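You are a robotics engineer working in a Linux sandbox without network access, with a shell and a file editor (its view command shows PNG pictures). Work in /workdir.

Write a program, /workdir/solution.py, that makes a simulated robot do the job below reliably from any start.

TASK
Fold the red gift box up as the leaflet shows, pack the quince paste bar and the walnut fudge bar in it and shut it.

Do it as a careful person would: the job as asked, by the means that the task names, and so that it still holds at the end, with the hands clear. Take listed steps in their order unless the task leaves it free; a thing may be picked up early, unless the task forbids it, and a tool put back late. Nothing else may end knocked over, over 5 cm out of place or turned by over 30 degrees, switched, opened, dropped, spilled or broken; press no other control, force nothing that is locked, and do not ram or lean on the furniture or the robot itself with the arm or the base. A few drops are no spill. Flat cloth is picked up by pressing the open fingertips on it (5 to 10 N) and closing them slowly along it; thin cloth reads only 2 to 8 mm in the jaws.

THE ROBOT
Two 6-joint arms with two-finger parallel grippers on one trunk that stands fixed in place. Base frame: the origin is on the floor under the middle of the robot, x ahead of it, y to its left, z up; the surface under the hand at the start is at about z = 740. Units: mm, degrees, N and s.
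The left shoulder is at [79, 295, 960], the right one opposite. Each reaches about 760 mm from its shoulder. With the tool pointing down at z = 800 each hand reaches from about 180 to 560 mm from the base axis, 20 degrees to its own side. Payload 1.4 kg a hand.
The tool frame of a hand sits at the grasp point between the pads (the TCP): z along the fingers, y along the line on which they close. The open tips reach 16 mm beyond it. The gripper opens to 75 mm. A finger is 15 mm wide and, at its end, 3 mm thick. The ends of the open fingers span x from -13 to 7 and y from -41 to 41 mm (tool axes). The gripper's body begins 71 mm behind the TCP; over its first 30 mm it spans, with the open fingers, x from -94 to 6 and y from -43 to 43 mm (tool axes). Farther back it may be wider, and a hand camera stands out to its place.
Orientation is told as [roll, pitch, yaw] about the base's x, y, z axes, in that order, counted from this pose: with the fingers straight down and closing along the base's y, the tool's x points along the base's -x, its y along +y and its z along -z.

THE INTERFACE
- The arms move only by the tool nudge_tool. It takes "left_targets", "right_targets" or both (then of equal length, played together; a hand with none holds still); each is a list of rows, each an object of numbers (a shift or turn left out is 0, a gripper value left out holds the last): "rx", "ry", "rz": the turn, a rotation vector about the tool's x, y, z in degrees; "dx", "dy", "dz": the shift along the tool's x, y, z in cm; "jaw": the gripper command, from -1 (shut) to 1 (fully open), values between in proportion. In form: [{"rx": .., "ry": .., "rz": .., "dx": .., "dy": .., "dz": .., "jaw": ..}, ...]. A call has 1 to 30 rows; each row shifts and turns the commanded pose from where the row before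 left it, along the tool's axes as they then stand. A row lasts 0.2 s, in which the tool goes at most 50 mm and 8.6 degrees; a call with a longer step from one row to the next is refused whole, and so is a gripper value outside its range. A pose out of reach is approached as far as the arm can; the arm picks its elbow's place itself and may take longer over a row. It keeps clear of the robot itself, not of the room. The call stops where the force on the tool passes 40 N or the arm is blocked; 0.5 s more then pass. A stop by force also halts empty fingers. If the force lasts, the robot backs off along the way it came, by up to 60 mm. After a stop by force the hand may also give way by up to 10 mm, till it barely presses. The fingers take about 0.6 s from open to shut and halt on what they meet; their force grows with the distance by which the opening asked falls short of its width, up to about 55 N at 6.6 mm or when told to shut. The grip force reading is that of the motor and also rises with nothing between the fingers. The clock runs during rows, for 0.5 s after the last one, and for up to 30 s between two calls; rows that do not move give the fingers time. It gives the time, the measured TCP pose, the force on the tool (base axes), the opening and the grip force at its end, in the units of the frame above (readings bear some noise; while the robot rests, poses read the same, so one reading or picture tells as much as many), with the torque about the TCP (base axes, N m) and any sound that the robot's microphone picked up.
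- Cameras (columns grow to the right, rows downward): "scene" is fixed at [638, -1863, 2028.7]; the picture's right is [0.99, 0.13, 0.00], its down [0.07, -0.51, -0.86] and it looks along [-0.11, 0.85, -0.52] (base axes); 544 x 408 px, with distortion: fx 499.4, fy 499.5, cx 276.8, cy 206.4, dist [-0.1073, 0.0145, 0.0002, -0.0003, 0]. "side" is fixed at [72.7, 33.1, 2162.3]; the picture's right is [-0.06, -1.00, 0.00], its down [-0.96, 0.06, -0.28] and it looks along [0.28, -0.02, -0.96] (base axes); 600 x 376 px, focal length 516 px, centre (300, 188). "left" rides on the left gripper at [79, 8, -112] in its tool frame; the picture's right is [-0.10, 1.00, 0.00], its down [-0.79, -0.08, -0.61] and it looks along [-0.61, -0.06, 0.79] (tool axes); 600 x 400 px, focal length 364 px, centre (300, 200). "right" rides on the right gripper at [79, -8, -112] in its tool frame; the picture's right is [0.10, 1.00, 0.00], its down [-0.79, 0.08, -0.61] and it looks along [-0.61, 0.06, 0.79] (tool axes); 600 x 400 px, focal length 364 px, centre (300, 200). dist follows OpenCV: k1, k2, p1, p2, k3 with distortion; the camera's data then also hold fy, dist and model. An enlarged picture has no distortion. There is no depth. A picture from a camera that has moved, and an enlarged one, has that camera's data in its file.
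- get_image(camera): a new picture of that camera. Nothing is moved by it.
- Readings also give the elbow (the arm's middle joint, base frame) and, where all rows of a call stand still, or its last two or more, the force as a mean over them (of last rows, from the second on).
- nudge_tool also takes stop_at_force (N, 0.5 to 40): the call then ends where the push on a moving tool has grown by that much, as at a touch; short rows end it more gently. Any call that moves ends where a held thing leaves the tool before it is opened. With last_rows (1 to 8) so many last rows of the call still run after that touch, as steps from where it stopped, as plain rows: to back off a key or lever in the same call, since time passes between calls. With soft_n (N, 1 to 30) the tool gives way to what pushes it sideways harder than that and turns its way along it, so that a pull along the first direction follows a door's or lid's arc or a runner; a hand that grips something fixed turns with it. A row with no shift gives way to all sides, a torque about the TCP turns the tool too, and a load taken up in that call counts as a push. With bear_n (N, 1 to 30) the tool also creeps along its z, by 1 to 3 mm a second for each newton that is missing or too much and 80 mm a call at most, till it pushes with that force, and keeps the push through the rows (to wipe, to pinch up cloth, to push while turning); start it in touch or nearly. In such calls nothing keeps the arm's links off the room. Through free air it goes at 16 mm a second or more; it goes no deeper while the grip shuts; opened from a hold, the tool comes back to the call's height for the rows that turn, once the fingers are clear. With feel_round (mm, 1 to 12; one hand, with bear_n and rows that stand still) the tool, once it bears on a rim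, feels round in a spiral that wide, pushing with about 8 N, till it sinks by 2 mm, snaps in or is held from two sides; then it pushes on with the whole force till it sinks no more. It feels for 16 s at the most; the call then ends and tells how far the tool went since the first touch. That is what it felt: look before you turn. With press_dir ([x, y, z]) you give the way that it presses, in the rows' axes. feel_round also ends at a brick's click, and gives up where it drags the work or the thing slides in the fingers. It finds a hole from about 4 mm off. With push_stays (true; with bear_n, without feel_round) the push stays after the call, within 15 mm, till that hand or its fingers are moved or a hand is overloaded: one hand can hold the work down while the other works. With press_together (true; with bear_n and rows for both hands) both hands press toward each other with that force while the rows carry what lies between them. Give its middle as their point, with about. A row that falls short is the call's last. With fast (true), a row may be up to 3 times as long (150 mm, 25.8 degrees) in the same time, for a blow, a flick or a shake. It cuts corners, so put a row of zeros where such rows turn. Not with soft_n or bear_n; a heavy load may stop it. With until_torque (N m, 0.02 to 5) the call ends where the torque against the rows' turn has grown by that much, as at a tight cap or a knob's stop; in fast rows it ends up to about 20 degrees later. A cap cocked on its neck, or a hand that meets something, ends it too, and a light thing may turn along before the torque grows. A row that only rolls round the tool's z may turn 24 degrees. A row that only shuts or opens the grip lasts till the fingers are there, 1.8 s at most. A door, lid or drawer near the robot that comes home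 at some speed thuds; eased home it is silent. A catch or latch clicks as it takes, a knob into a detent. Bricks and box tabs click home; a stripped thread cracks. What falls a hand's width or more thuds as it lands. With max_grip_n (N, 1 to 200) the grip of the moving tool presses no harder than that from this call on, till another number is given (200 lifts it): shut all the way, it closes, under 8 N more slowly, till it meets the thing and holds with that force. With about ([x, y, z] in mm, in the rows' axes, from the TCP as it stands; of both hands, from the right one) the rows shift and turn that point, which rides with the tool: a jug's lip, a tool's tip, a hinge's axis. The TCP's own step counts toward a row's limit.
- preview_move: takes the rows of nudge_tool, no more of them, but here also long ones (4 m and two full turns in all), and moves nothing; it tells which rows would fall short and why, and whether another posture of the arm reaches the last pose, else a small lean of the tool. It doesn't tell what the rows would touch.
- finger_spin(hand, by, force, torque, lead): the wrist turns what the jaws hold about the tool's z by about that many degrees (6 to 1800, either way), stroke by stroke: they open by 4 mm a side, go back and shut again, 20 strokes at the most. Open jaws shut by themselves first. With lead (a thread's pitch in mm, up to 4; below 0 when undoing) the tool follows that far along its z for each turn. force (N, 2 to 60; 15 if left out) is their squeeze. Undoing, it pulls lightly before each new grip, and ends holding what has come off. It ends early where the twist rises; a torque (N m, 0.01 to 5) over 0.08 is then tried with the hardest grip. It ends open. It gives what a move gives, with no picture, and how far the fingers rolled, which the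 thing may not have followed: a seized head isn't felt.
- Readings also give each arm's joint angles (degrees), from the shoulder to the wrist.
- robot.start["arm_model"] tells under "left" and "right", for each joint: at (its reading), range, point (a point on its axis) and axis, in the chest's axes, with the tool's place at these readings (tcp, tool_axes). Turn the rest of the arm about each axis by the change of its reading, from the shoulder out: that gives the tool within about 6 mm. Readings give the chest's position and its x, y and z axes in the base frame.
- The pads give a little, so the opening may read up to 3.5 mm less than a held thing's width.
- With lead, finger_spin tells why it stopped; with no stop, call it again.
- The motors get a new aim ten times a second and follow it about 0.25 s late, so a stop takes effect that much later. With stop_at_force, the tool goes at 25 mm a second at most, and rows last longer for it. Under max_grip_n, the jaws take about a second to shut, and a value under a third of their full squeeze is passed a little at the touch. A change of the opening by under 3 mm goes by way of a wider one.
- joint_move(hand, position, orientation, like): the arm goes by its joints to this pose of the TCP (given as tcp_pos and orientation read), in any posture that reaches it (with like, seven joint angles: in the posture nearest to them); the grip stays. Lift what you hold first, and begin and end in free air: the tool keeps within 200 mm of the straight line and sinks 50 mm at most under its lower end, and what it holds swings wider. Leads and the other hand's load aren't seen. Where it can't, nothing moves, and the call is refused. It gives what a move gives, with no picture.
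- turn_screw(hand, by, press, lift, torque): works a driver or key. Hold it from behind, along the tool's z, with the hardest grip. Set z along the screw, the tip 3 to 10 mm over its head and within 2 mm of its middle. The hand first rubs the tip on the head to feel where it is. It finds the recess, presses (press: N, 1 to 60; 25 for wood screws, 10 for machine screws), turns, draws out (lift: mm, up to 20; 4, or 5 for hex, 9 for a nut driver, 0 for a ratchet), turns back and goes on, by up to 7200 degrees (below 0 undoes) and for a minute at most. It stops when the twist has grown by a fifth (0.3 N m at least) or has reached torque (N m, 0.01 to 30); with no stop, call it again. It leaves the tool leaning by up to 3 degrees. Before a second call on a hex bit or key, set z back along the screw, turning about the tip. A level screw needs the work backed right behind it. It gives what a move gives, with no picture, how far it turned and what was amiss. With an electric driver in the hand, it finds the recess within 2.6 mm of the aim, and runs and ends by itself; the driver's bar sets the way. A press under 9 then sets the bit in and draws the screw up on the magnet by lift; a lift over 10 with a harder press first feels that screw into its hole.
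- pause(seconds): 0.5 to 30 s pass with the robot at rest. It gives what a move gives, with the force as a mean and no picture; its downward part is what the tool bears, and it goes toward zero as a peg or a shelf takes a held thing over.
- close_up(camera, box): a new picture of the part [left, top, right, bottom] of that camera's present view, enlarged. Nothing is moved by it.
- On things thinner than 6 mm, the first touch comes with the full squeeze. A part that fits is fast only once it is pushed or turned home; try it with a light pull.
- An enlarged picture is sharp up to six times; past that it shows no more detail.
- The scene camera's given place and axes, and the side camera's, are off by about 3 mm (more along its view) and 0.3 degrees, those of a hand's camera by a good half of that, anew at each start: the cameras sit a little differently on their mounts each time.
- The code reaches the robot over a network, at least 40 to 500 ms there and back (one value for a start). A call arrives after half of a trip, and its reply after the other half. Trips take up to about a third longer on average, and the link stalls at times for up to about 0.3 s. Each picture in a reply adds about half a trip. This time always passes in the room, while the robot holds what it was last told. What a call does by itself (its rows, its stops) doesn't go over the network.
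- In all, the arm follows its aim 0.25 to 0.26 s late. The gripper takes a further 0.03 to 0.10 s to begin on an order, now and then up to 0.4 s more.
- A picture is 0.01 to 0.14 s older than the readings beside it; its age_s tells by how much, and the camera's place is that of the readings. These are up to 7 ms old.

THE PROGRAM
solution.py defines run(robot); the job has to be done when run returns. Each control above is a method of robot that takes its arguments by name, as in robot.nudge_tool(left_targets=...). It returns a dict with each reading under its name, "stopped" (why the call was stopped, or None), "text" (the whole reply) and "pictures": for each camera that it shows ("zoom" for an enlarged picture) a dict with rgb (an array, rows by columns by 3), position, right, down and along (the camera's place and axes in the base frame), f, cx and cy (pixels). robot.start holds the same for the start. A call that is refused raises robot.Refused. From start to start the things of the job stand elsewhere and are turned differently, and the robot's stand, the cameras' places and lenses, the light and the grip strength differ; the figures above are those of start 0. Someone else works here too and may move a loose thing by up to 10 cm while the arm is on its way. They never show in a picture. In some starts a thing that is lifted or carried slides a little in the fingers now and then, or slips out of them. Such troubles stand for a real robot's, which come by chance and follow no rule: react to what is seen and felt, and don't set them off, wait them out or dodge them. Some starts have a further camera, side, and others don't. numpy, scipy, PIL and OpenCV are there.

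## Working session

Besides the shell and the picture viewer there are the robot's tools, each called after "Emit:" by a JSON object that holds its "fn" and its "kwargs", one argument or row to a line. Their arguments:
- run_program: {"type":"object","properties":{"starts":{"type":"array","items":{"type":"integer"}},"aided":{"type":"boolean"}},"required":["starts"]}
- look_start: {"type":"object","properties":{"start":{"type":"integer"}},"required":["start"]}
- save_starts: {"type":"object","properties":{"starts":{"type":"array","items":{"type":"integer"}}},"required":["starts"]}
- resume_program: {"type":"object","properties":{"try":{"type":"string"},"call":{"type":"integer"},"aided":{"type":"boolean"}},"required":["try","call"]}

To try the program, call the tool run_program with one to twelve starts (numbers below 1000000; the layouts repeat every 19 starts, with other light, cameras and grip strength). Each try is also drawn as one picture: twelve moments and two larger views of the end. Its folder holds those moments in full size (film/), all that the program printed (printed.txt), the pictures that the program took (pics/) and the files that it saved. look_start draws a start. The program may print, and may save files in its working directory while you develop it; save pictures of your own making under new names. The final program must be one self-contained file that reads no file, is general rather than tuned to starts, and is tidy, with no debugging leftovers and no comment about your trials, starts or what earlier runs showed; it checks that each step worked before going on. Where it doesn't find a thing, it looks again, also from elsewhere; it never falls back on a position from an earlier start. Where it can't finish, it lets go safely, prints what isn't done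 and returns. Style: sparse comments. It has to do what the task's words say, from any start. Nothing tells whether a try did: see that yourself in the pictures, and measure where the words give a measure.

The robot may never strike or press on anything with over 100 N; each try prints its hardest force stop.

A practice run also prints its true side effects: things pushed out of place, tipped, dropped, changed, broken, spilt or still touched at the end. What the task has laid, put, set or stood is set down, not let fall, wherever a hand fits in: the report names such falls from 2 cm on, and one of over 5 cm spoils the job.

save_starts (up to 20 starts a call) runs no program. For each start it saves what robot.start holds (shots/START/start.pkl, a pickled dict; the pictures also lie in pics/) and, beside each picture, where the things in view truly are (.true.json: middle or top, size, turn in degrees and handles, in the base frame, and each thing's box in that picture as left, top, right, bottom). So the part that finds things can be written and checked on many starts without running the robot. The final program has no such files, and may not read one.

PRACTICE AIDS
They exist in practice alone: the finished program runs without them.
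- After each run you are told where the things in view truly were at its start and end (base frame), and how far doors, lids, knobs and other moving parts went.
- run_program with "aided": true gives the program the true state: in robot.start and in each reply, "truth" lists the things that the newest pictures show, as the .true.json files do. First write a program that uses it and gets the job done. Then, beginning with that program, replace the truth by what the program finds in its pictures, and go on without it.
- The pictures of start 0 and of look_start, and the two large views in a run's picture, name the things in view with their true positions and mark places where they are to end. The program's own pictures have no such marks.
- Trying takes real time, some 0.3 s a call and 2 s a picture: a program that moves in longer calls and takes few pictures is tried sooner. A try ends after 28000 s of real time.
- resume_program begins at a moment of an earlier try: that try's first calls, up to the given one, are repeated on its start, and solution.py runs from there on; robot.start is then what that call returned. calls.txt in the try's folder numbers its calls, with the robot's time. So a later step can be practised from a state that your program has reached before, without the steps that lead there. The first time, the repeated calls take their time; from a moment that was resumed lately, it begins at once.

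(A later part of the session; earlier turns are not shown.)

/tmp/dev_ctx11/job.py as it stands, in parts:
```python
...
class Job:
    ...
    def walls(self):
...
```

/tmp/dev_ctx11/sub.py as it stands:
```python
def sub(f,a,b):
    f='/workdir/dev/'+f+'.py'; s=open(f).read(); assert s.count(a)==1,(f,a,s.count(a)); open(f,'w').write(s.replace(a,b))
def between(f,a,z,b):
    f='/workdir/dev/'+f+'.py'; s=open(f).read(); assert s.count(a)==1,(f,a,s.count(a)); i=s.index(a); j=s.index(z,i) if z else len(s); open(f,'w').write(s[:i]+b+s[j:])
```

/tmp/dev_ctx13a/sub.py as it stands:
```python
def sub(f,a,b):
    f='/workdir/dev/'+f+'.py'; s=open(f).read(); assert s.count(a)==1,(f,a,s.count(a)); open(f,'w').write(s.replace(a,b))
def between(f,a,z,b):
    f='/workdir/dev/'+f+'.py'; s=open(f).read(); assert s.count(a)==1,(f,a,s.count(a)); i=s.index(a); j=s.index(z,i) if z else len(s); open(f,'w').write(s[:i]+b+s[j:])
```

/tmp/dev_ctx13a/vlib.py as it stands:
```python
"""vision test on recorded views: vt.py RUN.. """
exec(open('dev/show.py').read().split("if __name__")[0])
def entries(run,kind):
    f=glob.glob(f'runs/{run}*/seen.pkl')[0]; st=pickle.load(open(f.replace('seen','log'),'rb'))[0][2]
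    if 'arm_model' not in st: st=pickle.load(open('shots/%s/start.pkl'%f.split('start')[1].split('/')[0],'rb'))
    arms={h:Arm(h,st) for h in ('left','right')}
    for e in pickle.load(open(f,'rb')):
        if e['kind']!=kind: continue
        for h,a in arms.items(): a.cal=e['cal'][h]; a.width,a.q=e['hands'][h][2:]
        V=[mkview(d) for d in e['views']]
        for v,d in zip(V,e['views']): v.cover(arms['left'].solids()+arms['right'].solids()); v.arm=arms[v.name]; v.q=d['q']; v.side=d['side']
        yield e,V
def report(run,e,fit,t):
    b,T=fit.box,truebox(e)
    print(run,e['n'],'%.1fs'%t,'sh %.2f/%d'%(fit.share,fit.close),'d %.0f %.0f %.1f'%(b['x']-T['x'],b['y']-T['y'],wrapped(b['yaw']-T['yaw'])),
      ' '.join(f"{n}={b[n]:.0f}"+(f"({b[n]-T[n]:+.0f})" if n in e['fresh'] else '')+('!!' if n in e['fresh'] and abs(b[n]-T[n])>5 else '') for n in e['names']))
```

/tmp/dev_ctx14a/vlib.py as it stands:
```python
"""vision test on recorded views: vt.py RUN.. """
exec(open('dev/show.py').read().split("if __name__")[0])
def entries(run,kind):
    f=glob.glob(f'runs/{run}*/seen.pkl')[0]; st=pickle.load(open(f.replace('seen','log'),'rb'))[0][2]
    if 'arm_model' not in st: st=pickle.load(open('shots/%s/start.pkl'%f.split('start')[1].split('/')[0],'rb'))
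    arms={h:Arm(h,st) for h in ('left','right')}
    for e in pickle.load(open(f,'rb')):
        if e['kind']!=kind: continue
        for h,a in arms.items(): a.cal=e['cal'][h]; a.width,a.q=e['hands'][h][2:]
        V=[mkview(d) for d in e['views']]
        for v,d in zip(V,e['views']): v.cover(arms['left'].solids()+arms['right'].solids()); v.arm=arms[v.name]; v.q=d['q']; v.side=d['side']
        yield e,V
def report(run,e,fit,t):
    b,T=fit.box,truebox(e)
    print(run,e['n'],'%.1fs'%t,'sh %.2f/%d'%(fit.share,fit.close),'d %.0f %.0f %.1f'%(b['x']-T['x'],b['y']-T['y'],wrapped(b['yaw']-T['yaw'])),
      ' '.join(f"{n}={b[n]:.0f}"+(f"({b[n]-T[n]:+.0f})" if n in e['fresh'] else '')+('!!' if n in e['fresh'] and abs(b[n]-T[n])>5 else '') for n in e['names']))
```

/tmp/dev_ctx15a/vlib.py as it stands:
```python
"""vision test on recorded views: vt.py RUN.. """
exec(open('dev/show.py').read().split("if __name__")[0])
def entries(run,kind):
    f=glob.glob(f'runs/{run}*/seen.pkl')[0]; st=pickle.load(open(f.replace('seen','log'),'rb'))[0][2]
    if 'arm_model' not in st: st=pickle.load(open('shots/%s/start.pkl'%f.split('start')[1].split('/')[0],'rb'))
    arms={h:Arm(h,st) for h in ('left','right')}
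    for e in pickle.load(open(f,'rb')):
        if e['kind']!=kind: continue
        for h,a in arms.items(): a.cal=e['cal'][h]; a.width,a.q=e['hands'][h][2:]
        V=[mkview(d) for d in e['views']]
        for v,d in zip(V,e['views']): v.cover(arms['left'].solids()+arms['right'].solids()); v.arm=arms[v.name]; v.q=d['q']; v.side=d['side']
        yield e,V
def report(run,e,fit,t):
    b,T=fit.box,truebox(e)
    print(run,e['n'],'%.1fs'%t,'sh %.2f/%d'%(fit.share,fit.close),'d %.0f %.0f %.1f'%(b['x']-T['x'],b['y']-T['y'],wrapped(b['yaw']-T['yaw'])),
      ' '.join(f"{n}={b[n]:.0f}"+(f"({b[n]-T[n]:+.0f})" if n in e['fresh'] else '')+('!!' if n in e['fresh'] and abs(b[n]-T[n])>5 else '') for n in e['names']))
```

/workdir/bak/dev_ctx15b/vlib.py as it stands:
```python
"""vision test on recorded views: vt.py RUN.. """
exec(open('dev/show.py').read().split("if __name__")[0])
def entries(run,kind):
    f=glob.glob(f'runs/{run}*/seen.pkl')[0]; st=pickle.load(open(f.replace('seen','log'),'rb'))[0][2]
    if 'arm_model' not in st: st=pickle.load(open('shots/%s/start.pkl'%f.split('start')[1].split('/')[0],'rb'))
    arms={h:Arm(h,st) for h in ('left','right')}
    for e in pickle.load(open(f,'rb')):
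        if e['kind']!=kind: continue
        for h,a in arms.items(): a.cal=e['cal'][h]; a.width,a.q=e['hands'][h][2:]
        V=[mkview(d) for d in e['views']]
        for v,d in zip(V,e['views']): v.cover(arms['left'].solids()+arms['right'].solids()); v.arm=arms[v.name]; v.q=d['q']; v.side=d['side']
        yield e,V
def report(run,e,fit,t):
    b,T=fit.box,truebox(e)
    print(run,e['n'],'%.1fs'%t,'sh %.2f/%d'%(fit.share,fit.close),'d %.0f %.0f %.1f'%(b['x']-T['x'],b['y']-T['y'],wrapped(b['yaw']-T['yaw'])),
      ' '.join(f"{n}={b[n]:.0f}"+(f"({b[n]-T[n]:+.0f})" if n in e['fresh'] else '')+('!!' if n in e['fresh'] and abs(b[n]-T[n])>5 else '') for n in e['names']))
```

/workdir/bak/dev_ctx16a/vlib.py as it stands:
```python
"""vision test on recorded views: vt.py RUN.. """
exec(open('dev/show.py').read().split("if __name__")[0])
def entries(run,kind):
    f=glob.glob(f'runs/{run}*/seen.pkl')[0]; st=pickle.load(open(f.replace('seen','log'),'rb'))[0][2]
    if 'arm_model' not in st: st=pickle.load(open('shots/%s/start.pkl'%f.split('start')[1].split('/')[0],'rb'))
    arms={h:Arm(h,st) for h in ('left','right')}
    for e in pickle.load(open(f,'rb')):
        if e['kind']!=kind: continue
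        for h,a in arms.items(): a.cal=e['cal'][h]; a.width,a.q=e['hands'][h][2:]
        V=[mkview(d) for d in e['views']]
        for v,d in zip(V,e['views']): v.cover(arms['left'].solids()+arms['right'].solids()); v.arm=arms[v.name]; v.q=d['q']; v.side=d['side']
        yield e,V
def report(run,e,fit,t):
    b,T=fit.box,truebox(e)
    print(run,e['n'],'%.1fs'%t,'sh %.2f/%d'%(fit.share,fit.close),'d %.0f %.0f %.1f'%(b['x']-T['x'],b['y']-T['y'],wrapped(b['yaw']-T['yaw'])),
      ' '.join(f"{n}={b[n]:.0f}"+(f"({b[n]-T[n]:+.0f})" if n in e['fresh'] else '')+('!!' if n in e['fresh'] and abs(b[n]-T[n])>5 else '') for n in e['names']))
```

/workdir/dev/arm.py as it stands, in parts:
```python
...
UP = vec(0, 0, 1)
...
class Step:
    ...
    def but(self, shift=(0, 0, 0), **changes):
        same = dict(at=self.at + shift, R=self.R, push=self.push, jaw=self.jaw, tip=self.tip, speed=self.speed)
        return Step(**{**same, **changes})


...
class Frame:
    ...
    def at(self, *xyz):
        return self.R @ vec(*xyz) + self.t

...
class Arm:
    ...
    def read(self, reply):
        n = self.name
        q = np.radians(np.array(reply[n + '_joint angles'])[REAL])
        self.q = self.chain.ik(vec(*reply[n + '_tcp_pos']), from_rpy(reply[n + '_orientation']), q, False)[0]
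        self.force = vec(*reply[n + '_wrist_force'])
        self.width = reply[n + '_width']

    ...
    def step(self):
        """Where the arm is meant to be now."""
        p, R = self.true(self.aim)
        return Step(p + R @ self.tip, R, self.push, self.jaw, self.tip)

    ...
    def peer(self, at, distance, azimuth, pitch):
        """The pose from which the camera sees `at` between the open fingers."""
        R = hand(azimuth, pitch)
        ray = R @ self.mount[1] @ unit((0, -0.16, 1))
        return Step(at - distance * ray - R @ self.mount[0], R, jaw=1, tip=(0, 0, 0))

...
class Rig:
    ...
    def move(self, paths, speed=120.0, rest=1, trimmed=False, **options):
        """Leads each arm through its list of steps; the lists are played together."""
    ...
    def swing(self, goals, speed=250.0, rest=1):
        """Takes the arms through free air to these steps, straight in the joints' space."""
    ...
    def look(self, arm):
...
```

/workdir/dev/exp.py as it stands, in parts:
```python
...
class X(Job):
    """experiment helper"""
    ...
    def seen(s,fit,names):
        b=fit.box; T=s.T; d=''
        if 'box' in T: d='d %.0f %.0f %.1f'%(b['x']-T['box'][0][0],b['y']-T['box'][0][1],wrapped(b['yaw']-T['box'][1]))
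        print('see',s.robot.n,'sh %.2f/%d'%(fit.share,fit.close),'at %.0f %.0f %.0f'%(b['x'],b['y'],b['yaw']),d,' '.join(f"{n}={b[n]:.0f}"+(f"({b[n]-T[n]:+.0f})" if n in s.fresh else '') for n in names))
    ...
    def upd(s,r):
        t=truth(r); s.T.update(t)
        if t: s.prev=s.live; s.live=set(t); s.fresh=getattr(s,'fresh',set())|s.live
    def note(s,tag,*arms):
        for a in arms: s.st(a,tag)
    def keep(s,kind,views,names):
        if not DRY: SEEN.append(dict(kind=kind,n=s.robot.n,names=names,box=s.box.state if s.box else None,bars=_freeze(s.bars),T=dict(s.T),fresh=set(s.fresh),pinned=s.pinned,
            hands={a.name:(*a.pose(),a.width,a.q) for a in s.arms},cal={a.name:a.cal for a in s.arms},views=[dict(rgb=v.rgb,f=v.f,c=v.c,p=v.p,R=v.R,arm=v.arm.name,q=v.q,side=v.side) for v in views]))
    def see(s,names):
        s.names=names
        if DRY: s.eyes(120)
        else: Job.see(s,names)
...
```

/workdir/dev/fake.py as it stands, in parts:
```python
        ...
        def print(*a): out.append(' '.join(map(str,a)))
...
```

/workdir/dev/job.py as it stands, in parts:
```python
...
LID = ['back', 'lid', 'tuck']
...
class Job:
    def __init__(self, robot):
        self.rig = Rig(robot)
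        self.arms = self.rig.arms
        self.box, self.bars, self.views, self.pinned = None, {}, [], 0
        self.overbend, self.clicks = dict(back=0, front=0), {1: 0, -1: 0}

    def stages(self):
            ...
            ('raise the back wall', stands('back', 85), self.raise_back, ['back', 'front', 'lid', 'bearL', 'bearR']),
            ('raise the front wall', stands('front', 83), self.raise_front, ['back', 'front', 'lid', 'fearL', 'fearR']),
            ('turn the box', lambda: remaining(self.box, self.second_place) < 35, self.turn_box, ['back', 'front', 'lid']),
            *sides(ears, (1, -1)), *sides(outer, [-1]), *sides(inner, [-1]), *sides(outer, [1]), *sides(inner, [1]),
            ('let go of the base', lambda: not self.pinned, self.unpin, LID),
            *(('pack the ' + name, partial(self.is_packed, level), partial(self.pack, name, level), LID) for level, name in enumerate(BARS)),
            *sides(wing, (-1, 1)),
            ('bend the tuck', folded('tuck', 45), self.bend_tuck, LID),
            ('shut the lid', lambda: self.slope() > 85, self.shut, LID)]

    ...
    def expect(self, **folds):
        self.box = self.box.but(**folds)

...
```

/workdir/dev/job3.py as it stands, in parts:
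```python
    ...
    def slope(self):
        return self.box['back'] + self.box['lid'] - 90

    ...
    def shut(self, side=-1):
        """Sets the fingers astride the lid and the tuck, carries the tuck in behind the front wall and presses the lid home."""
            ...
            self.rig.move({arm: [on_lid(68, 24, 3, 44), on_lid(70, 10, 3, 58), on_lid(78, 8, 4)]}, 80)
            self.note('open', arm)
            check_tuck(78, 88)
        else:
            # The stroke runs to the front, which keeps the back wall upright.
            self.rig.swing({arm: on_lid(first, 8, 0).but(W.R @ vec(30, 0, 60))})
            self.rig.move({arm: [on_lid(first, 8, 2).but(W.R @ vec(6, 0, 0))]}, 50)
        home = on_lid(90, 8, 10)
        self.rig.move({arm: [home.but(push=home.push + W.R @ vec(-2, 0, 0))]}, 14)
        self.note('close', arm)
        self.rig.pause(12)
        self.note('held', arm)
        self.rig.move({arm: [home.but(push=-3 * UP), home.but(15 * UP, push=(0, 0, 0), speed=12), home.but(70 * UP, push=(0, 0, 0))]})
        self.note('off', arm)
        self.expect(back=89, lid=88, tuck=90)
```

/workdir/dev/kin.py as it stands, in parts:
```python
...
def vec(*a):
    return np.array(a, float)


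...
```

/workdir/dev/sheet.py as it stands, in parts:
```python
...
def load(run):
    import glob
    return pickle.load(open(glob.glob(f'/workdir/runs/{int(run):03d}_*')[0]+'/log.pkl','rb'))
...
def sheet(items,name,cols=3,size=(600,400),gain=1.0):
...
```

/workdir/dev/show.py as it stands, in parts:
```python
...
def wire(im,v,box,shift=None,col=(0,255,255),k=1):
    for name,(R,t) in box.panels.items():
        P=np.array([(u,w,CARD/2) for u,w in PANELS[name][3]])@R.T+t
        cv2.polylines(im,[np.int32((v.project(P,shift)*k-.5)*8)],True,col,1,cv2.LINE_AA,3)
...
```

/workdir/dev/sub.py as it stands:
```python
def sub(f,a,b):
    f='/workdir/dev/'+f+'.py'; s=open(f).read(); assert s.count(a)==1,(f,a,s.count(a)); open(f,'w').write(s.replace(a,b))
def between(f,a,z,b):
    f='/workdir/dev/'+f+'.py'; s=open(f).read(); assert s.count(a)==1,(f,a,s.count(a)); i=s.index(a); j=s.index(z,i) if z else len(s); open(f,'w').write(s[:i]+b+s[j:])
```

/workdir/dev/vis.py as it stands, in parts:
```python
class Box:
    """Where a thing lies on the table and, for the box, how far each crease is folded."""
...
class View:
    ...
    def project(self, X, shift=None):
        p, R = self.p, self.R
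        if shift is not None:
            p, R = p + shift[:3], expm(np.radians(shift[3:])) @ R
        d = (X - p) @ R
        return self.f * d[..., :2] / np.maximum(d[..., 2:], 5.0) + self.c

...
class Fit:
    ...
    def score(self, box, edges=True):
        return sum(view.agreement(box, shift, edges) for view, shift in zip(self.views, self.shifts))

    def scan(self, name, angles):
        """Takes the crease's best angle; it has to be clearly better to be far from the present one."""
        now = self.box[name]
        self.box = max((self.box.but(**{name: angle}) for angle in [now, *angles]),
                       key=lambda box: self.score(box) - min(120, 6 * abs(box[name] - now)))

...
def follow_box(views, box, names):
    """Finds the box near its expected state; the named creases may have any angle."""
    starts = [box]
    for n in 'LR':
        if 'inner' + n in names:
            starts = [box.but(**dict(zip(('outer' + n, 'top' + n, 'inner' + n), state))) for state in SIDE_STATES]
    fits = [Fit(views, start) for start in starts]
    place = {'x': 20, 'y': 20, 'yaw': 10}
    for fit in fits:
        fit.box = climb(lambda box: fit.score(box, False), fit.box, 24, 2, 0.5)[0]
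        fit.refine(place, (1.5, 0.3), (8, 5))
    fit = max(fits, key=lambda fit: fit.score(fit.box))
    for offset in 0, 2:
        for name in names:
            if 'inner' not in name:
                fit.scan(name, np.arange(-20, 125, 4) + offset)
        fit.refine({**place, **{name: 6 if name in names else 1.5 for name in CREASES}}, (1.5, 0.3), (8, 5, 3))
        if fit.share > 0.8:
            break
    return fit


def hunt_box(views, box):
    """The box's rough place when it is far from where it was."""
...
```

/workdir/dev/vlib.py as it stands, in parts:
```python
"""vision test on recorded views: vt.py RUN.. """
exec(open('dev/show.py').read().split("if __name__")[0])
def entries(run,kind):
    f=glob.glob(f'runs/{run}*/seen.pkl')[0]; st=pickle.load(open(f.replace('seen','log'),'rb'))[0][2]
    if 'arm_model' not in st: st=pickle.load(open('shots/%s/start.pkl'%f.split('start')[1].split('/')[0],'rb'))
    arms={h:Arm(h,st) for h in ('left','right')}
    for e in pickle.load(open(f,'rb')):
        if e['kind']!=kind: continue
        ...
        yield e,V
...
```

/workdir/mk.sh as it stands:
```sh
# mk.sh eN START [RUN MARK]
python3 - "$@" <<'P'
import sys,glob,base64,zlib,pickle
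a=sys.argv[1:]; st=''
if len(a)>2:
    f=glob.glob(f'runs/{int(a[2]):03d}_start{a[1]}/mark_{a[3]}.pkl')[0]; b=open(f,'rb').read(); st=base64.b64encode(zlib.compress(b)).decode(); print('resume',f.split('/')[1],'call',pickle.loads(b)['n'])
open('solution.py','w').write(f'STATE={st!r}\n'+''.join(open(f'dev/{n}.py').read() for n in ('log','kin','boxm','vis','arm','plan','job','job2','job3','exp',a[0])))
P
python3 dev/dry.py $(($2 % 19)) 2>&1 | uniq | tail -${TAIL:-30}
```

```bash
cd /workdir && head -32 runs/095_start59/printed.txt | sed 's/ \(top\|wing\|[fb]ear\|outer\|inner\).=[0-9]*//g' | cut -c1-200; python3 - <<'P'
import pickle
L=pickle.load(open(f'runs/095_start59/log.pkl','rb'))
for i,(n,k,r) in enumerate(L):
    if r.get('stopped') or n=='joint_move': print(i,n,r.get('time_s'),r['stopped'],L[i-1][2].get('left_tcp_pos'),r['left_tcp_pos'],r['text'][:60].replace('\n',' '))
P
```

```text
see 334 sh 0.86/388 at 439 -2 -91 d -0 1 0.0 lid=15(-0) tuck=130(+1)
open l 336 tip (-7 -21 76) err (1 3 7) F (0 2 3) w74.9 | lid=81 tuck=96 front=86 box 437,-1,741 -91 0
free l 337 tip (-10 -24 151) err (3 6 2) F (0 0 -2) w74.9 | lid=62 tuck=103 front=86 box 437,-1,741 -91 0
see 340 sh 0.88/612 at 433 -1 -90 d -4 -0 0.7 back=92 lid=61 tuck=105
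free l 344 tip (-8 -28 147) err (0 3 0) F (0 -1 -2) w74.9 | lid=73 tuck=100 front=86 box 437,-1,741 -91 0
see 348 sh 0.91/619 at 433 -1 -90 d -4 0 0.9 back=92 lid=72(-1) tuck=103(+3)
free l 352 tip (-7 -26 144) err (-1 2 -1) F (-1 -2 -2) w74.9 | lid=62 tuck=102 front=86 box 436,-1,741 -91 0
see 356 sh 0.89/656 at 434 -1 -90 d -2 0 0.9 back=91 lid=61(-1) tuck=102(-0)
free l 360 tip (-7 -22 141) err (1 1 -1) F (0 0 -3) w74.9 | lid=46 tuck=72 front=84 box 433,1,741 -91 0
see 364 sh 0.89/662 at 431 1 -90 d -2 0 0.9 back=91 lid=45(-1) tuck=73(+1)
free l 368 tip (-8 -21 135) err (0 1 2) F (0 -1 -1) w74.9 | lid=47 tuck=65 front=84 box 430,2,741 -91 0
see 372 sh 0.89/645 at 428 1 -90 d -2 -1 1.0 back=91 lid=46(-1) tuck=66(+1)
free l 376 tip (-12 -19 134) err (2 2 0) F (0 -1 -2) w74.9 | lid=48 tuck=56 front=84 box 424,0,741 -89 0
see 380 sh 0.90/639 at 422 1 -89 d -2 1 1.1 back=91(-0) lid=47(-1) tuck=61(+5)
close l 383 tip (-60 4 76) err (-4 -11 -9) F (-8 4 21) w74.9 | back=91 lid=73 tuck=56 front=84 box 427,-51,742 -72 0
held l 384 tip (-61 5 76) err (-5 -10 -9) F (-6 3 18) w74.9 | back=91 lid=73 tuck=56 front=84 box 427,-52,741 -71 0
off l 385 tip (-69 4 135) err (5 -3 3) F (-1 0 -2) w74.9 | back=91 lid=48 tuck=56 front=84 box 423,-51,741 -69 0
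see 388 sh 0.92/717 at 421 -51 -69 d -2 0 0.4 back=91 lid=48(+1) tuck=55(-1)
see 391 sh 0.87/720 at 424 -50 -68 d 1 1 0.7 back=92 lid=46(-1) tuck=58(+1)
close l 394 tip (-7 -12 68) err (-2 -8 -1) F (-4 1 14) w74.9 | back=91 lid=85 tuck=34 front=84 box 423,-51,741 -69 0
held l 395 tip (-7 -13 68) err (-2 -8 -1) F (-4 1 14) w74.9 | back=91 lid=85 tuck=33 front=84 box 423,-51,741 -69 0
off l 396 tip (-12 -15 137) err (3 -4 0) F (0 0 -2) w74.9 | back=91 lid=53 tuck=57 front=84 box 422,-51,741 -69 0
see 399 sh 0.93/715 at 421 -41 -76 d -2 -0 0.5 back=91 lid=53 tuck=62
close l 402 tip (-9 -15 68) err (0 -8 -1) F (-5 -1 15) w74.9 | back=91 lid=85 tuck=31 front=84 box 423,-41,741 -76 0
held l 403 tip (-9 -15 68) err (0 -8 -1) F (-7 0 15) w74.9 | back=91 lid=85 tuck=31 front=84 box 423,-42,741 -76 0
off l 404 tip (-15 -19 136) err (6 -4 2) F (-1 0 -3) w74.9 | lid=53 tuck=54 front=84 box 423,-42,741 -76 0
see 407 sh 0.93/700 at 421 -41 -76 d -2 -0 0.9 back=91 lid=53 tuck=55
close l 410 tip (-13 -13 68) err (1 -9 -1) F (-7 0 18) w74.9 | back=91 lid=85 tuck=32 front=84 box 423,-44,741 -76 0
held l 411 tip (-12 -13 68) err (1 -9 -1) F (-6 1 15) w74.9 | back=91 lid=85 tuck=32 front=85 box 423,-44,741 -76 0
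off l 412 tip (-18 -17 135) err (7 -6 2) F (0 1 -2) w74.9 | back=91 lid=53 tuck=54 front=85 box 423,-44,741 -76 0
see 415 sh 0.92/662 at 421 -45 -75 d -2 -1 0.5 back=91 lid=53 tuck=54
real time 209.9 calls 415
11 joint_move 739.4 None None [410.7, 238.9, 900.4] time_s: 739.4 left_tcp_pos: [410.7, 238.9, 900.4] left_orien
15 joint_move 745.9 None [376.2, 3.8, 903.5] [376.4, 3.8, 903.7] time_s: 745.9 left_tcp_pos: [376.4, 3.8, 903.7] left_orienta
19 joint_move 751.4 None None [412.4, 240.2, 906.9] time_s: 751.4 left_tcp_pos: [412.4, 240.2, 906.9] left_orien
23 joint_move 758.0 None [377.1, 2.7, 900.6] [377.3, 2.6, 900.7] time_s: 758.0 left_tcp_pos: [377.3, 2.6, 900.7] left_orienta
27 joint_move 763.2 None None [411.7, 239.8, 905.2] time_s: 763.2 left_tcp_pos: [411.7, 239.8, 905.2] left_orien
31 joint_move 770.0 None [378.8, 4.9, 897.3] [378.8, 4.9, 897.4] time_s: 770.0 left_tcp_pos: [378.8, 4.9, 897.4] left_orienta
35 joint_move 775.3 None None [412.4, 239.8, 904.2] time_s: 775.3 left_tcp_pos: [412.4, 239.8, 904.2] left_orien
39 joint_move 781.7 None [376.1, 6.2, 891.9] [376.0, 6.3, 892.0] time_s: 781.7 left_tcp_pos: [376.0, 6.3, 892.0] left_orienta
43 joint_move 786.6 None None [410.0, 242.0, 904.2] time_s: 786.6 left_tcp_pos: [410.0, 242.0, 904.2] left_orien
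47 joint_move 793.3 None [372.0, 7.4, 890.2] [372.1, 7.3, 890.4] time_s: 793.3 left_tcp_pos: [372.1, 7.3, 890.4] left_orienta
```

```bash
cd /workdir && cat > dev/e40.py <<'P'
def go(robot):
    s=X(robot); note=s.note; a=s.L
    def n2(tag,*arms):
        note(tag,*arms)
        if tag=='open':
            s.rig.swing({s.R:s.R.peer(s.box.at(0,0,70),400,-100,44)}); here=a.step()
            for dz in (0,3,6,9,12):
                s.rig.move({a:[here.but(-dz*UP,push=-2*UP)]},14); s.fresh=set(); s.upd(s.rig.last)
                v=s.rig.look(s.R); s.keep('tuck',[v],LID); s.seen(follow_box([v],s.box.but(back=89,lid=88,tuck=90),LID),LID)
    s.note=n2
    s.shut(); s.see(LID); s.note=note
    for _ in range(3):
        s.expect(back=90,lid=82); s.shut(); s.see(LID)
P
sh mk.sh e40 59 94 shut_lid
```

```text
resume 094_start59 call 330
sim time 115.80000000000042
```

Emit:
{"fn": "resume_program", "kwargs": {
  "try": "094_start59",
  "call": 330,
  "aided": true
}}

```text
start 59: the program ran to its end; ended at 847 s after 48 calls; force stops 0; side effects: none; picture: runs/096_start59/film.png
truly, at the start (base frame, mm): red gift box middle [497.0, 45.0, 741.0], turned -157.0 degrees; quince paste bar middle [515.0, 239.0, 749.0], turned -14.0 degrees; red gift box inside top [499.0, 41.0, 743.0], turned -157.0 degrees; walnut fudge bar middle [487.0, -376.0, 749.0], turned 42.0 degrees; red gift box right inner wall middle [320.0, -30.0, 741.0], turned to 0.0 degrees (shut 90.0, open 0.0); red gift box right wall top middle [353.0, -16.0, 741.0], turned to 0.0 degrees (shut 90.0, open 0.0); red gift box right back ear middle [430.0, -76.0, 741.0], turned to 0.0 degrees (shut 90.0, open 0.0); red gift box right outer wall middle [386.0, -2.0, 741.0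], turned to -0.0 degrees (shut 90.0, open 0.0); red gift box right lid wing middle [471.0, -153.0, 741.0], turned to 0.0 degrees (shut 90.0, open 0.0); red gift box right front ear middle [364.0, 81.0, 741.0], turned to -0.0 degrees (shut 90.0, open 0.0); red gift box back wall middle [531.0, -35.0, 741.0], turned to -0.0 degrees (shut 90.0, open 0.0); red gift box lid middle [564.0, -114.0, 741.0], turned to -0.0 degrees (shut 90.0, open 0.0); red gift box tuck flap middle [595.0, -188.0, 741.0], turned to -0.0 degrees (shut 90.0, open 0.0); red gift box front wall middle [464.0, 124.0, 741.0], turned to 0.0 degrees (shut 90.0, open 0.0); red gift box left back ear middle [631.0, 8.0, 741.0], turned to 0.0 degrees (shut 90.0, open 0.0); red gift box left lid wing middle [657.0, -74.0, 741.0], turned to 0.0 degrees (shut 90.0, open 0.0)
truly, at the end (base frame, mm): red gift box middle [437.0, -2.0, 741.0], turned -91.0 degrees; quince paste bar middle [444.0, -9.0, 752.0], turned -88.0 degrees; red gift box inside top [441.0, -2.0, 743.0], turned -91.0 degrees; walnut fudge bar middle [441.0, 1.0, 771.0], turned 87.0 degrees; red gift box right wall top middle [436.0, -87.0, 807.0], turned to 82.6 degrees (shut 90.0, open 0.0); red gift box left wall top middle [438.0, 84.0, 807.0], turned to 80.5 degrees (shut 90.0, open 0.0); red gift box right outer wall middle [436.0, -90.0, 774.0], turned to 89.6 degrees (shut 90.0, open 0.0); red gift box left front ear middle [405.0, 84.0, 775.0], turned to 89.4 degrees (shut 90.0, open 0.0); red gift box right front ear middle [403.0, -86.0, 775.0], turned to 89.4 degrees (shut 90.0, open 0.0); red gift box left outer wall middle [438.0, 87.0, 774.0], turned to 89.6 degrees (shut 90.0, open 0.0); red gift box right lid wing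 middle [443.0, -79.0, 786.0], turned to 89.5 degrees (shut 90.0, open 0.0); red gift box left lid wing middle [446.0, 76.0, 786.0], turned to 89.0 degrees (shut 90.0, open 0.0); red gift box right inner wall middle [436.0, -83.0, 775.0], turned to 96.8 degrees (shut 90.0, open 0.0); red gift box left inner wall middle [438.0, 80.0, 776.0], turned to 98.8 degrees (shut 90.0, open 0.0); red gift box right back ear middle [470.0, -87.0, 775.0], turned to 89.4 degrees (shut 90.0, open 0.0); red gift box left back ear middle [472.0, 83.0, 775.0], turned to 89.4 degrees (shut 90.0, open 0.0)
truly, parts that move: red gift box right inner wall turns from 90 (shut) to 0 (open) degrees: 0 at the start, 0 to 96.8 on the way, 96.8 at the end; red gift box right wall top turns from 90 (shut) to 0 (open) degrees: 0 at the start, 0 to 82.7 on the way, 82.6 at the end; red gift box right back ear turns from 90 (shut) to 0 (open) degrees: 0 at the start, 0 to 89.5 on the way, 89.4 at the end; red gift box right outer wall turns from 90 (shut) to 0 (open) degrees: -0 at the start, -0 to 89.6 on the way, 89.6 at the end; red gift box right lid wing turns from 90 (shut) to 0 (open) degrees: 0 at the start, 0 to 89.6 on the way, 89.5 at the end; red gift box right front ear turns from 90 (shut) to 0 (open) degrees: -0 at the start, -0 to 89.5 on the way, 89.4 at the end; red gift box back wall turns from 90 (shut) to 0 (open) degrees: -0 at the start, -0 to 91.2 on the way, 82.9 at the end; red gift box lid turns from 90 (shut) to 0 (open) degrees: -0 at the start, -0 to 99.6 on the way, 92.5 at the end
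3 wingR=90 fearR=90 lid=91 tuck=88 front=85 wingL=89 fearL=90 outerL=90 topL=80 innerL=99 box 437,-1,741 -91 0
held l 350 tip (-8 -22 61) err (1 3 6) F (-3 -1 14) w75.0 | innerR=97 topR=83 wingR=90 fearR=90 lid=91 tuck=88 front=85 wingL=89 fearL=90 outerL=90 topL=80 innerL=99 box 437,-1,741 -91 0
off l 351 tip (-11 -23 134) err (4 4 3) F (0 -1 -3) w75.0 | innerR=97 topR=83 wingR=90 fearR=90 lid=91 tuck=88 front=85 wingL=89 fearL=90 outerL=90 topL=80 innerL=99 box 436,-1,741 -91 0
see 354 sh 0.87/581 at 433 -0 -90 d -3 1 0.5 back=92 lid=85(-6) tuck=88(-0)
close l 357 tip (-18 -27 61) err (9 3 6) F (-6 -2 17) w74.8 | topR=83 wingR=90 fearR=89 back=90 lid=93 tuck=86 front=85 wingL=89 fearL=90 outerL=90 topL=80 innerL=99 box 436,-1,741 -91 0
held l 358 tip (-17 -28 61) err (9 2 6) F (-5 -3 17) w74.9 | topR=83 wingR=90 fearR=89 back=89 lid=93 tuck=86 front=85 wingL=89 fearL=90 outerL=90 topL=80 innerL=99 box 437,-1,741 -91 0
off l 359 tip (-14 -27 136) err (6 1 2) F (0 -1 -2) w75.0 | innerR=97 topR=83 wingR=90 fearR=89 lid=93 tuck=86 front=85 wingL=89 fearL=90 outerL=90 topL=80 innerL=99 box 437,-1,741 -91 0
see 362 sh 0.89/607 at 435 -1 -90 d -2 0 0.7 back=90 lid=88(-5) tuck=88(+2)
close l 365 tip (-17 -25 61) err (9 1 6) F (-5 -2 17) w74.9 | topR=83 wingR=90 fearR=89 back=87 lid=96 tuck=83 front=85 wingL=89 fearL=90 outerL=90 topL=80 innerL=99 box 437,-1,741 -91 0
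held l 366 tip (-17 -24 61) err (8 1 6) F (-5 -2 16) w74.9 | topR=83 wingR=90 fearR=89 back=86 lid=96 tuck=83 front=85 wingL=89 fearL=89 outerL=90 topL=80 innerL=99 box 437,-1,741 -91 0
off l 367 tip (-15 -23 136) err (7 0 1) F (0 1 -1) w75.0 | innerR=97 topR=83 wingR=90 fearR=89 lid=93 tuck=86 front=85 wingL=89 fearL=89 outerL=90 topL=80 innerL=99 box 437,-1,741 -91 0
see 370 sh 0.89/627 at 434 -2 -90 d -3 -1 0.7 back=87 lid=90(-2) tuck=90(+4)
close l 373 tip (-16 -22 61) err (8 -2 7) F (-5 -1 15) w75.0 | innerR=97 topR=83 fearR=89 back=83 lid=100 tuck=79 front=85 wingL=89 fearL=89 outerL=90 topL=80 innerL=99 box 437,-1,741 -91 0
held l 374 tip (-16 -22 61) err (8 -2 7) F (-5 -1 15) w75.0 | innerR=97 topR=83 fearR=89 back=83 lid=100 tuck=79 front=85 wingL=89 fearL=89 outerL=90 topL=80 innerL=99 box 437,-2,741 -91 0
off l 375 tip (-15 -24 135) err (7 0 2) F (0 0 -3) w75.0 | innerR=97 topR=83 wingR=90 fearR=89 lid=92 tuck=85 front=85 wingL=89 fearL=89 outerL=90 topL=80 innerL=99 box 437,-2,741 -91 0
see 378 sh 0.88/593 at 435 -1 -90 d -2 1 0.7 back=84 lid=91(-1) tuck=92(+7)
real time 128.5 calls 378
```

```bash
cd /workdir && grep "^see" runs/096_start59/printed.txt | head -7; cat > dev/t70.py <<'P'
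exec(open('dev/vlib.py').read())
ims=[]
for run,n in (('096_start59',354),('096_start59',362),('096_start59',378)):
    for e,V in entries(run,'box'):
        if e['n']!=n: continue
        fit=follow_box(V,Box(**e['box']),e['names']); print(run,n,{k:round(fit.box[k]) for k in e['names']+['front','wingL','wingR']},fit.share)
        print([ (a,round(fit.score(fit.box.but(lid=a),False)-fit.score(fit.box,False)),round(fit.score(fit.box.but(lid=a))-fit.score(fit.box))) for a in range(80,97,2)])
        for v,sh in zip(V,fit.shifts):
            c=v.project(fit.box.at(0,0,40)).astype(int)
            for draw in (0,1):
                im=cv2.resize(v.rgb,None,fx=3,fy=3,interpolation=cv2.INTER_CUBIC)
                if draw: wire(im,v,fit.box,sh,k=3)
                ims.append(cv2.getRectSubPix(im,(460,360),(3.*c[0],3.*c[1])))
sheet(ims,4)
P
python3 dev/t70.py
```

```text
see 334 sh 0.85/380 at 439 -2 -91 d -0 1 0.0 lid=16(+0) tuck=131(+1)
see 339 sh 0.87/281 at 433 1 -91 d -4 2 0.2 back=92 lid=79(-2) tuck=95(-1)
see 341 sh 0.87/284 at 433 0 -91 d -4 1 0.2 back=92 lid=79(-2) tuck=95(-1)
see 343 sh 0.87/285 at 433 0 -91 d -4 1 0.2 back=92 lid=81(-2) tuck=101(+5)
see 345 sh 0.89/304 at 433 -1 -91 d -4 0 0.1 back=92 lid=81(-2) tuck=93(-2)
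see 347 sh 0.92/345 at 433 -2 -91 d -4 -1 0.0 back=93 lid=84(-2) tuck=90(-2)
see 348 sh 0.87/281 at 433 -0 -91 d -4 1 0.4 lid=85(-1) tuck=104(+11)Traceback (most recent call last):
  File "/workdir/dev/t70.py", line 4, in <module>
    for e,V in entries(run,'box'):
               ~~~~~~~^^^^^^^^^^^
  File "<string>", line 6, in entries
  File "arm", line 81, in __init__
KeyError: 'left'
```

View /workdir/pics/s.png

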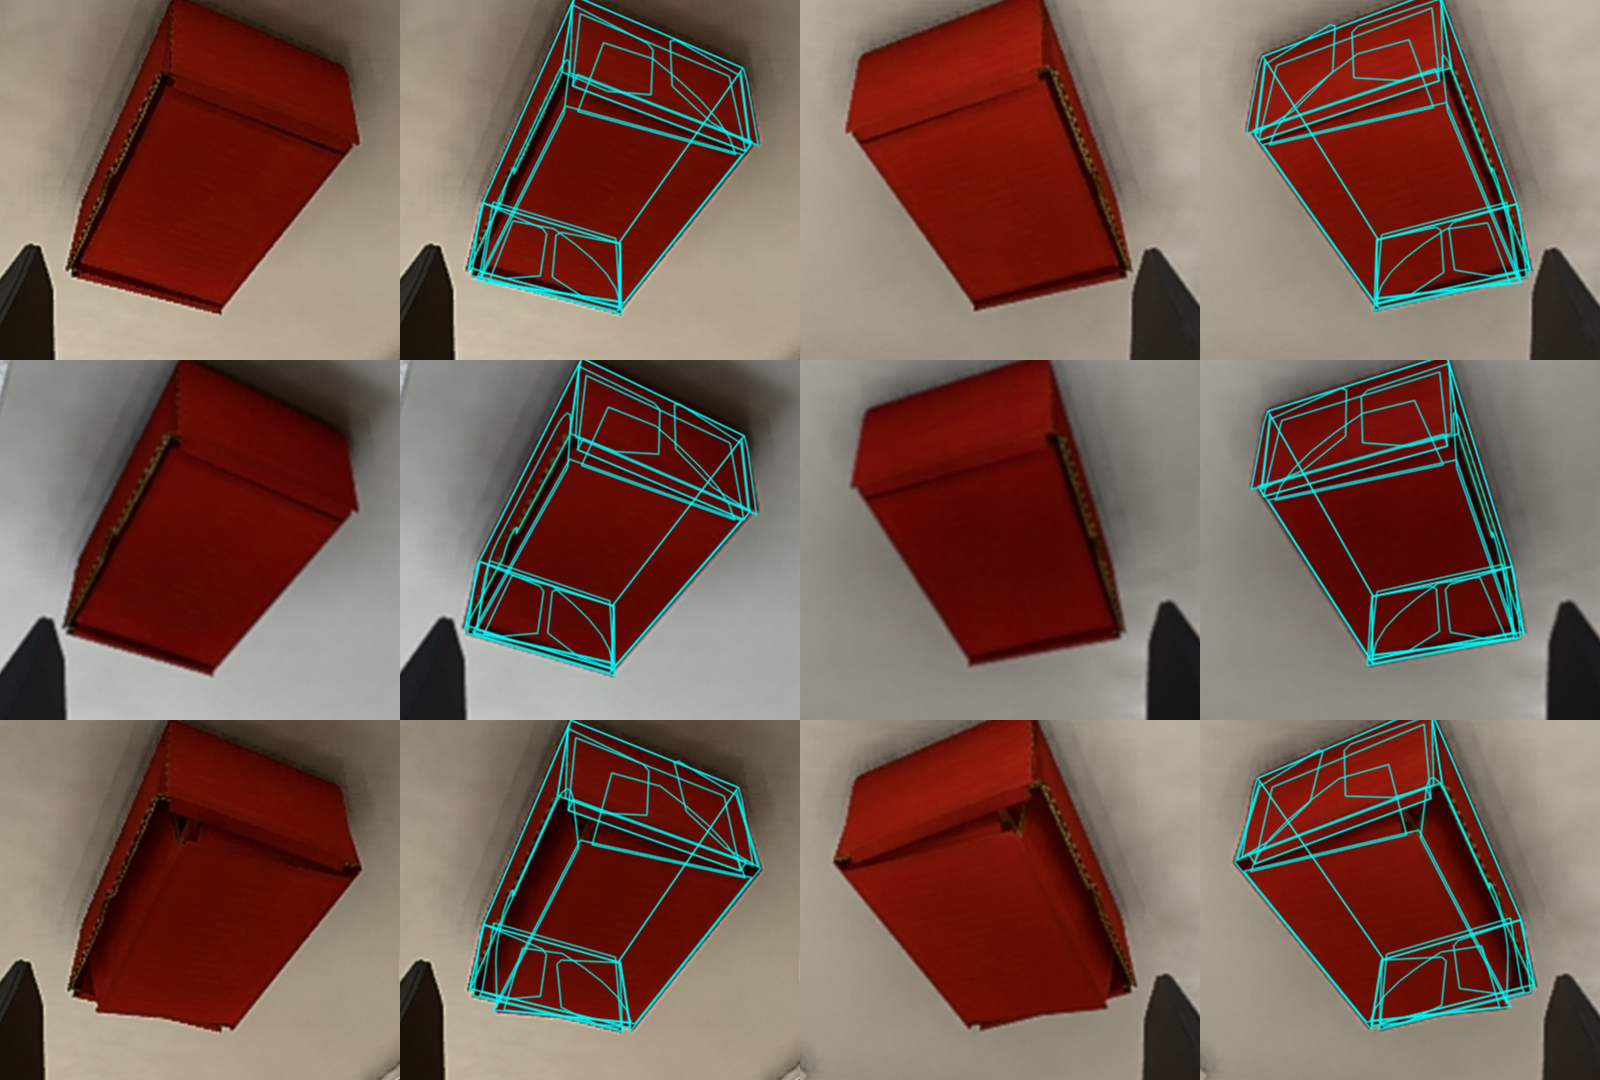

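```bash
cd /workdir && sed -i "s/if 'arm_model' not in st: st=.*/if 'left' not in st['pictures'] or 'arm_model' not in st: st=pickle.load(open(sorted(glob.glob('runs\/*_start%s\/log.pkl'%f.split('start')[1].split('\/')[0]))[0],'rb'))[0][2]/" dev/vlib.py && python3 dev/t70.py
```

```text
096_start59 354 {'back': 92, 'lid': 85, 'tuck': 88, 'front': 88, 'wingL': 86, 'wingR': 89} 0.8658718330849479
[(80, -634, -1610), (82, -346, -1043), (84, -139, -443), (86, 38, 178), (88, 66, 318), (90, 66, 412), (92, 66, 412), (94, 66, 58), (96, 66, -181)]
096_start59 362 {'back': 90, 'lid': 88, 'tuck': 88, 'front': 88, 'wingL': 86, 'wingR': 88} 0.8939617083946981
[(80, -950, -2659), (82, -609, -1926), (84, -369, -1357), (86, -158, -781), (88, 12, 74), (90, 23, 463), (92, 23, 568), (94, 23, 382), (96, 23, 21)]
096_start59 378 {'back': 84, 'lid': 91, 'tuck': 92, 'front': 87, 'wingL': 86, 'wingR': 88} 0.8824404761904762
[(80, -1255, -4161), (82, -1034, -3358), (84, -803, -2673), (86, -567, -1890), (88, -339, -997), (90, -132, -262), (92, 62, 141), (94, 35, 93), (96, 37, -639)]
```

View /workdir/pics/s.png

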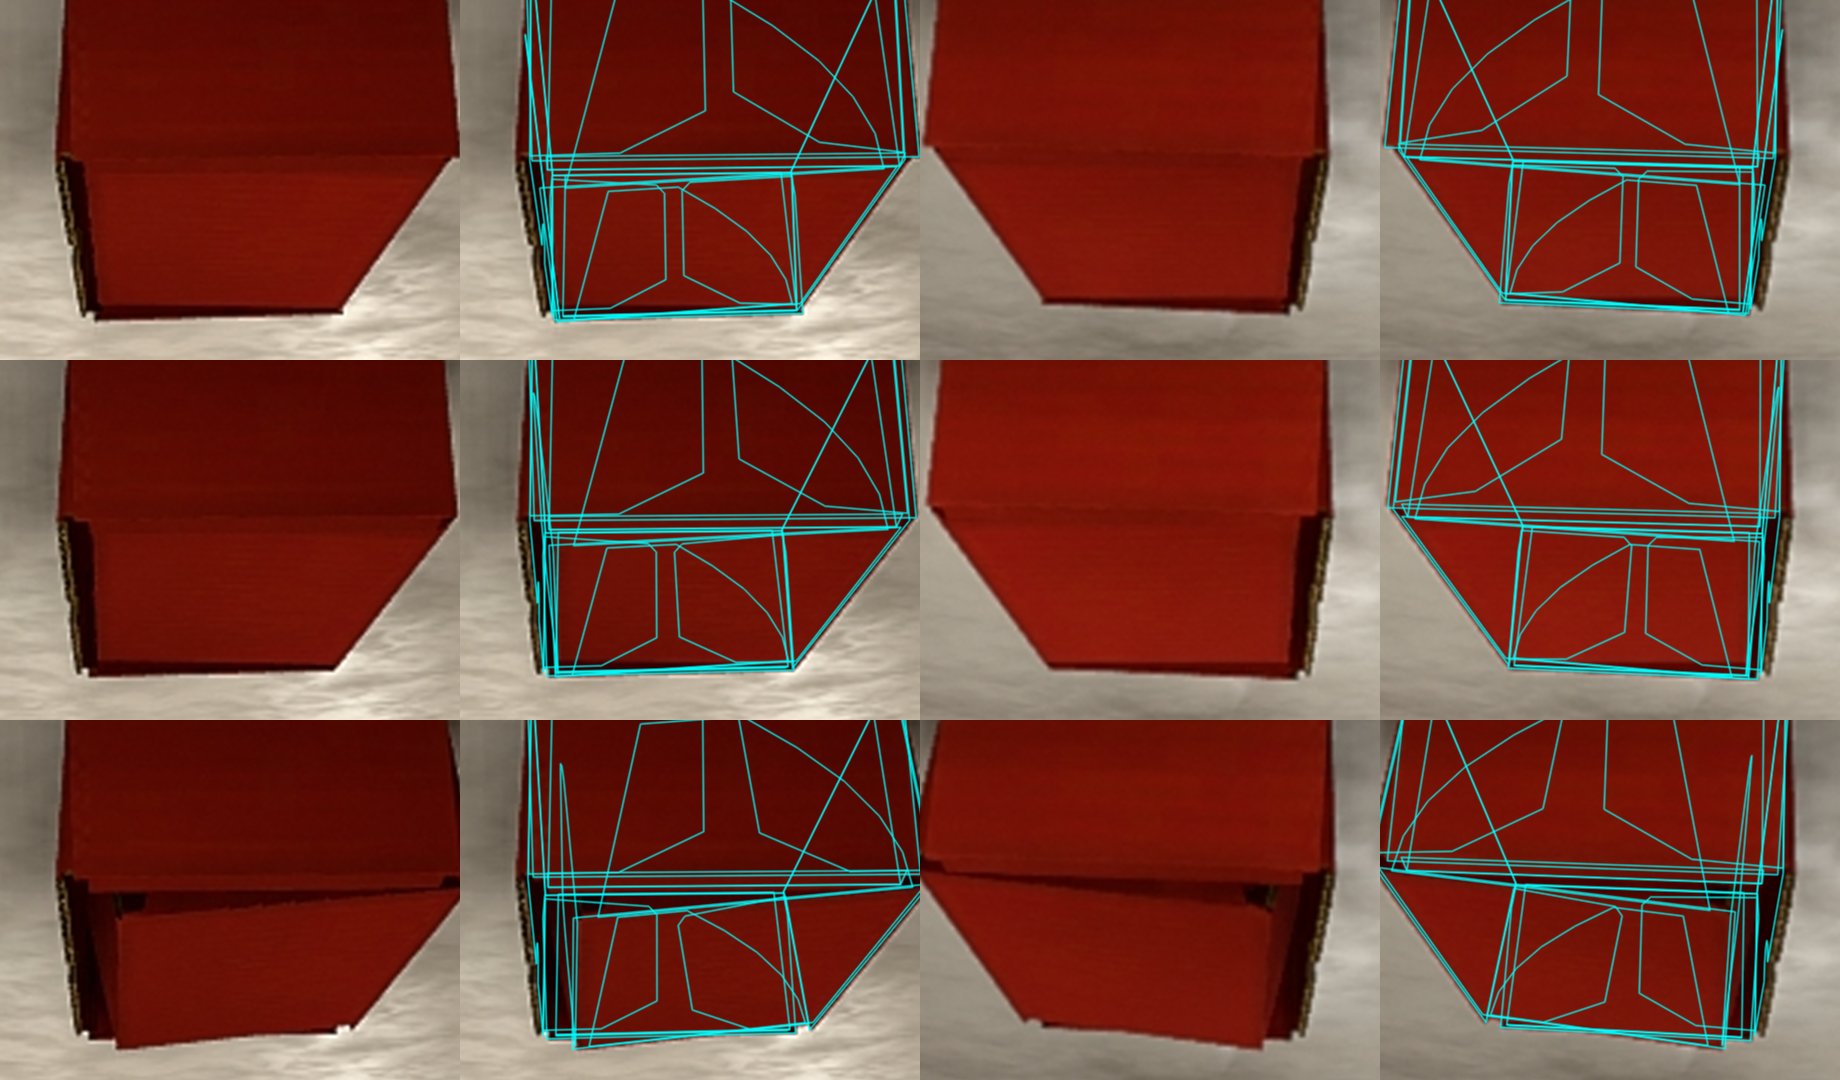

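```bash
cd /workdir && python3 - <<'P'
import sys; sys.path.insert(0,'/workdir/dev')
from sub import *
sub('vis',"""        if fit.share > 0.8:
            break
""","""        if fit.share > 0.8:
            break
    if fit.box['lid'] > 70:
        # The edges of a shut lid are drawn to those of the walls.
        fit.scan('lid', range(70, 97, 2))
""")
sub('job3',"home.push + W.R @ vec(-2, 0, 0)","home.push + W.R @ vec(-6, 0, 0)")
sub('job3',"""        self.expect(back=89, lid=88, tuck=90)""","""        self.expect(back=90, lid=91, tuck=88)
        self.presses += 1""")
sub('job',"self.slope() > 85, self.shut","self.slope() > max(85, 91 - 2 * self.presses), self.shut")
sub('job',"self.overbend, self.clicks = dict(back=0, front=0), {1: 0, -1: 0}","self.overbend, self.clicks, self.presses = dict(back=0, front=0), {1: 0, -1: 0}, 0")
P
cat > dev/t72.py <<'P'
exec(open('dev/vlib.py').read())
for run in '090_start41 090_start42 090_start48 090_start55 094_start57 094_start59 094_start63 094_start71 096_start59'.split():
    for e,V in entries(run,'box'):
        if e['box'].get('lid',0)<70 or (run=='094_start59' and 360<e['n']<410): continue
        fit=follow_box(V,Box(**e['box']).but(back=90,lid=91,tuck=88),e['names']); print(run,e['n'],{k:round(fit.box[k]) for k in e['names']},'true',e['T']['lid'])
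P
python3 dev/t72.py
cat > dev/e40.py <<'P'
def go(robot):
    s=X(robot); s.shut(); s.see(LID)
    for _ in range(3):
        s.expect(back=90,lid=84); s.shut(); s.see(LID)
P
sh mk.sh e40 59 94 shut_lid
```

```text
resume 094_start59 call 330
sim time 106.30000000000035Traceback (most recent call last):
  File "/workdir/dev/t72.py", line 3, in <module>
    for e,V in entries(run,'box'):
               ~~~~~~~^^^^^^^^^^^
  File "<string>", line 4, in entries
IndexError: list index out of range
```

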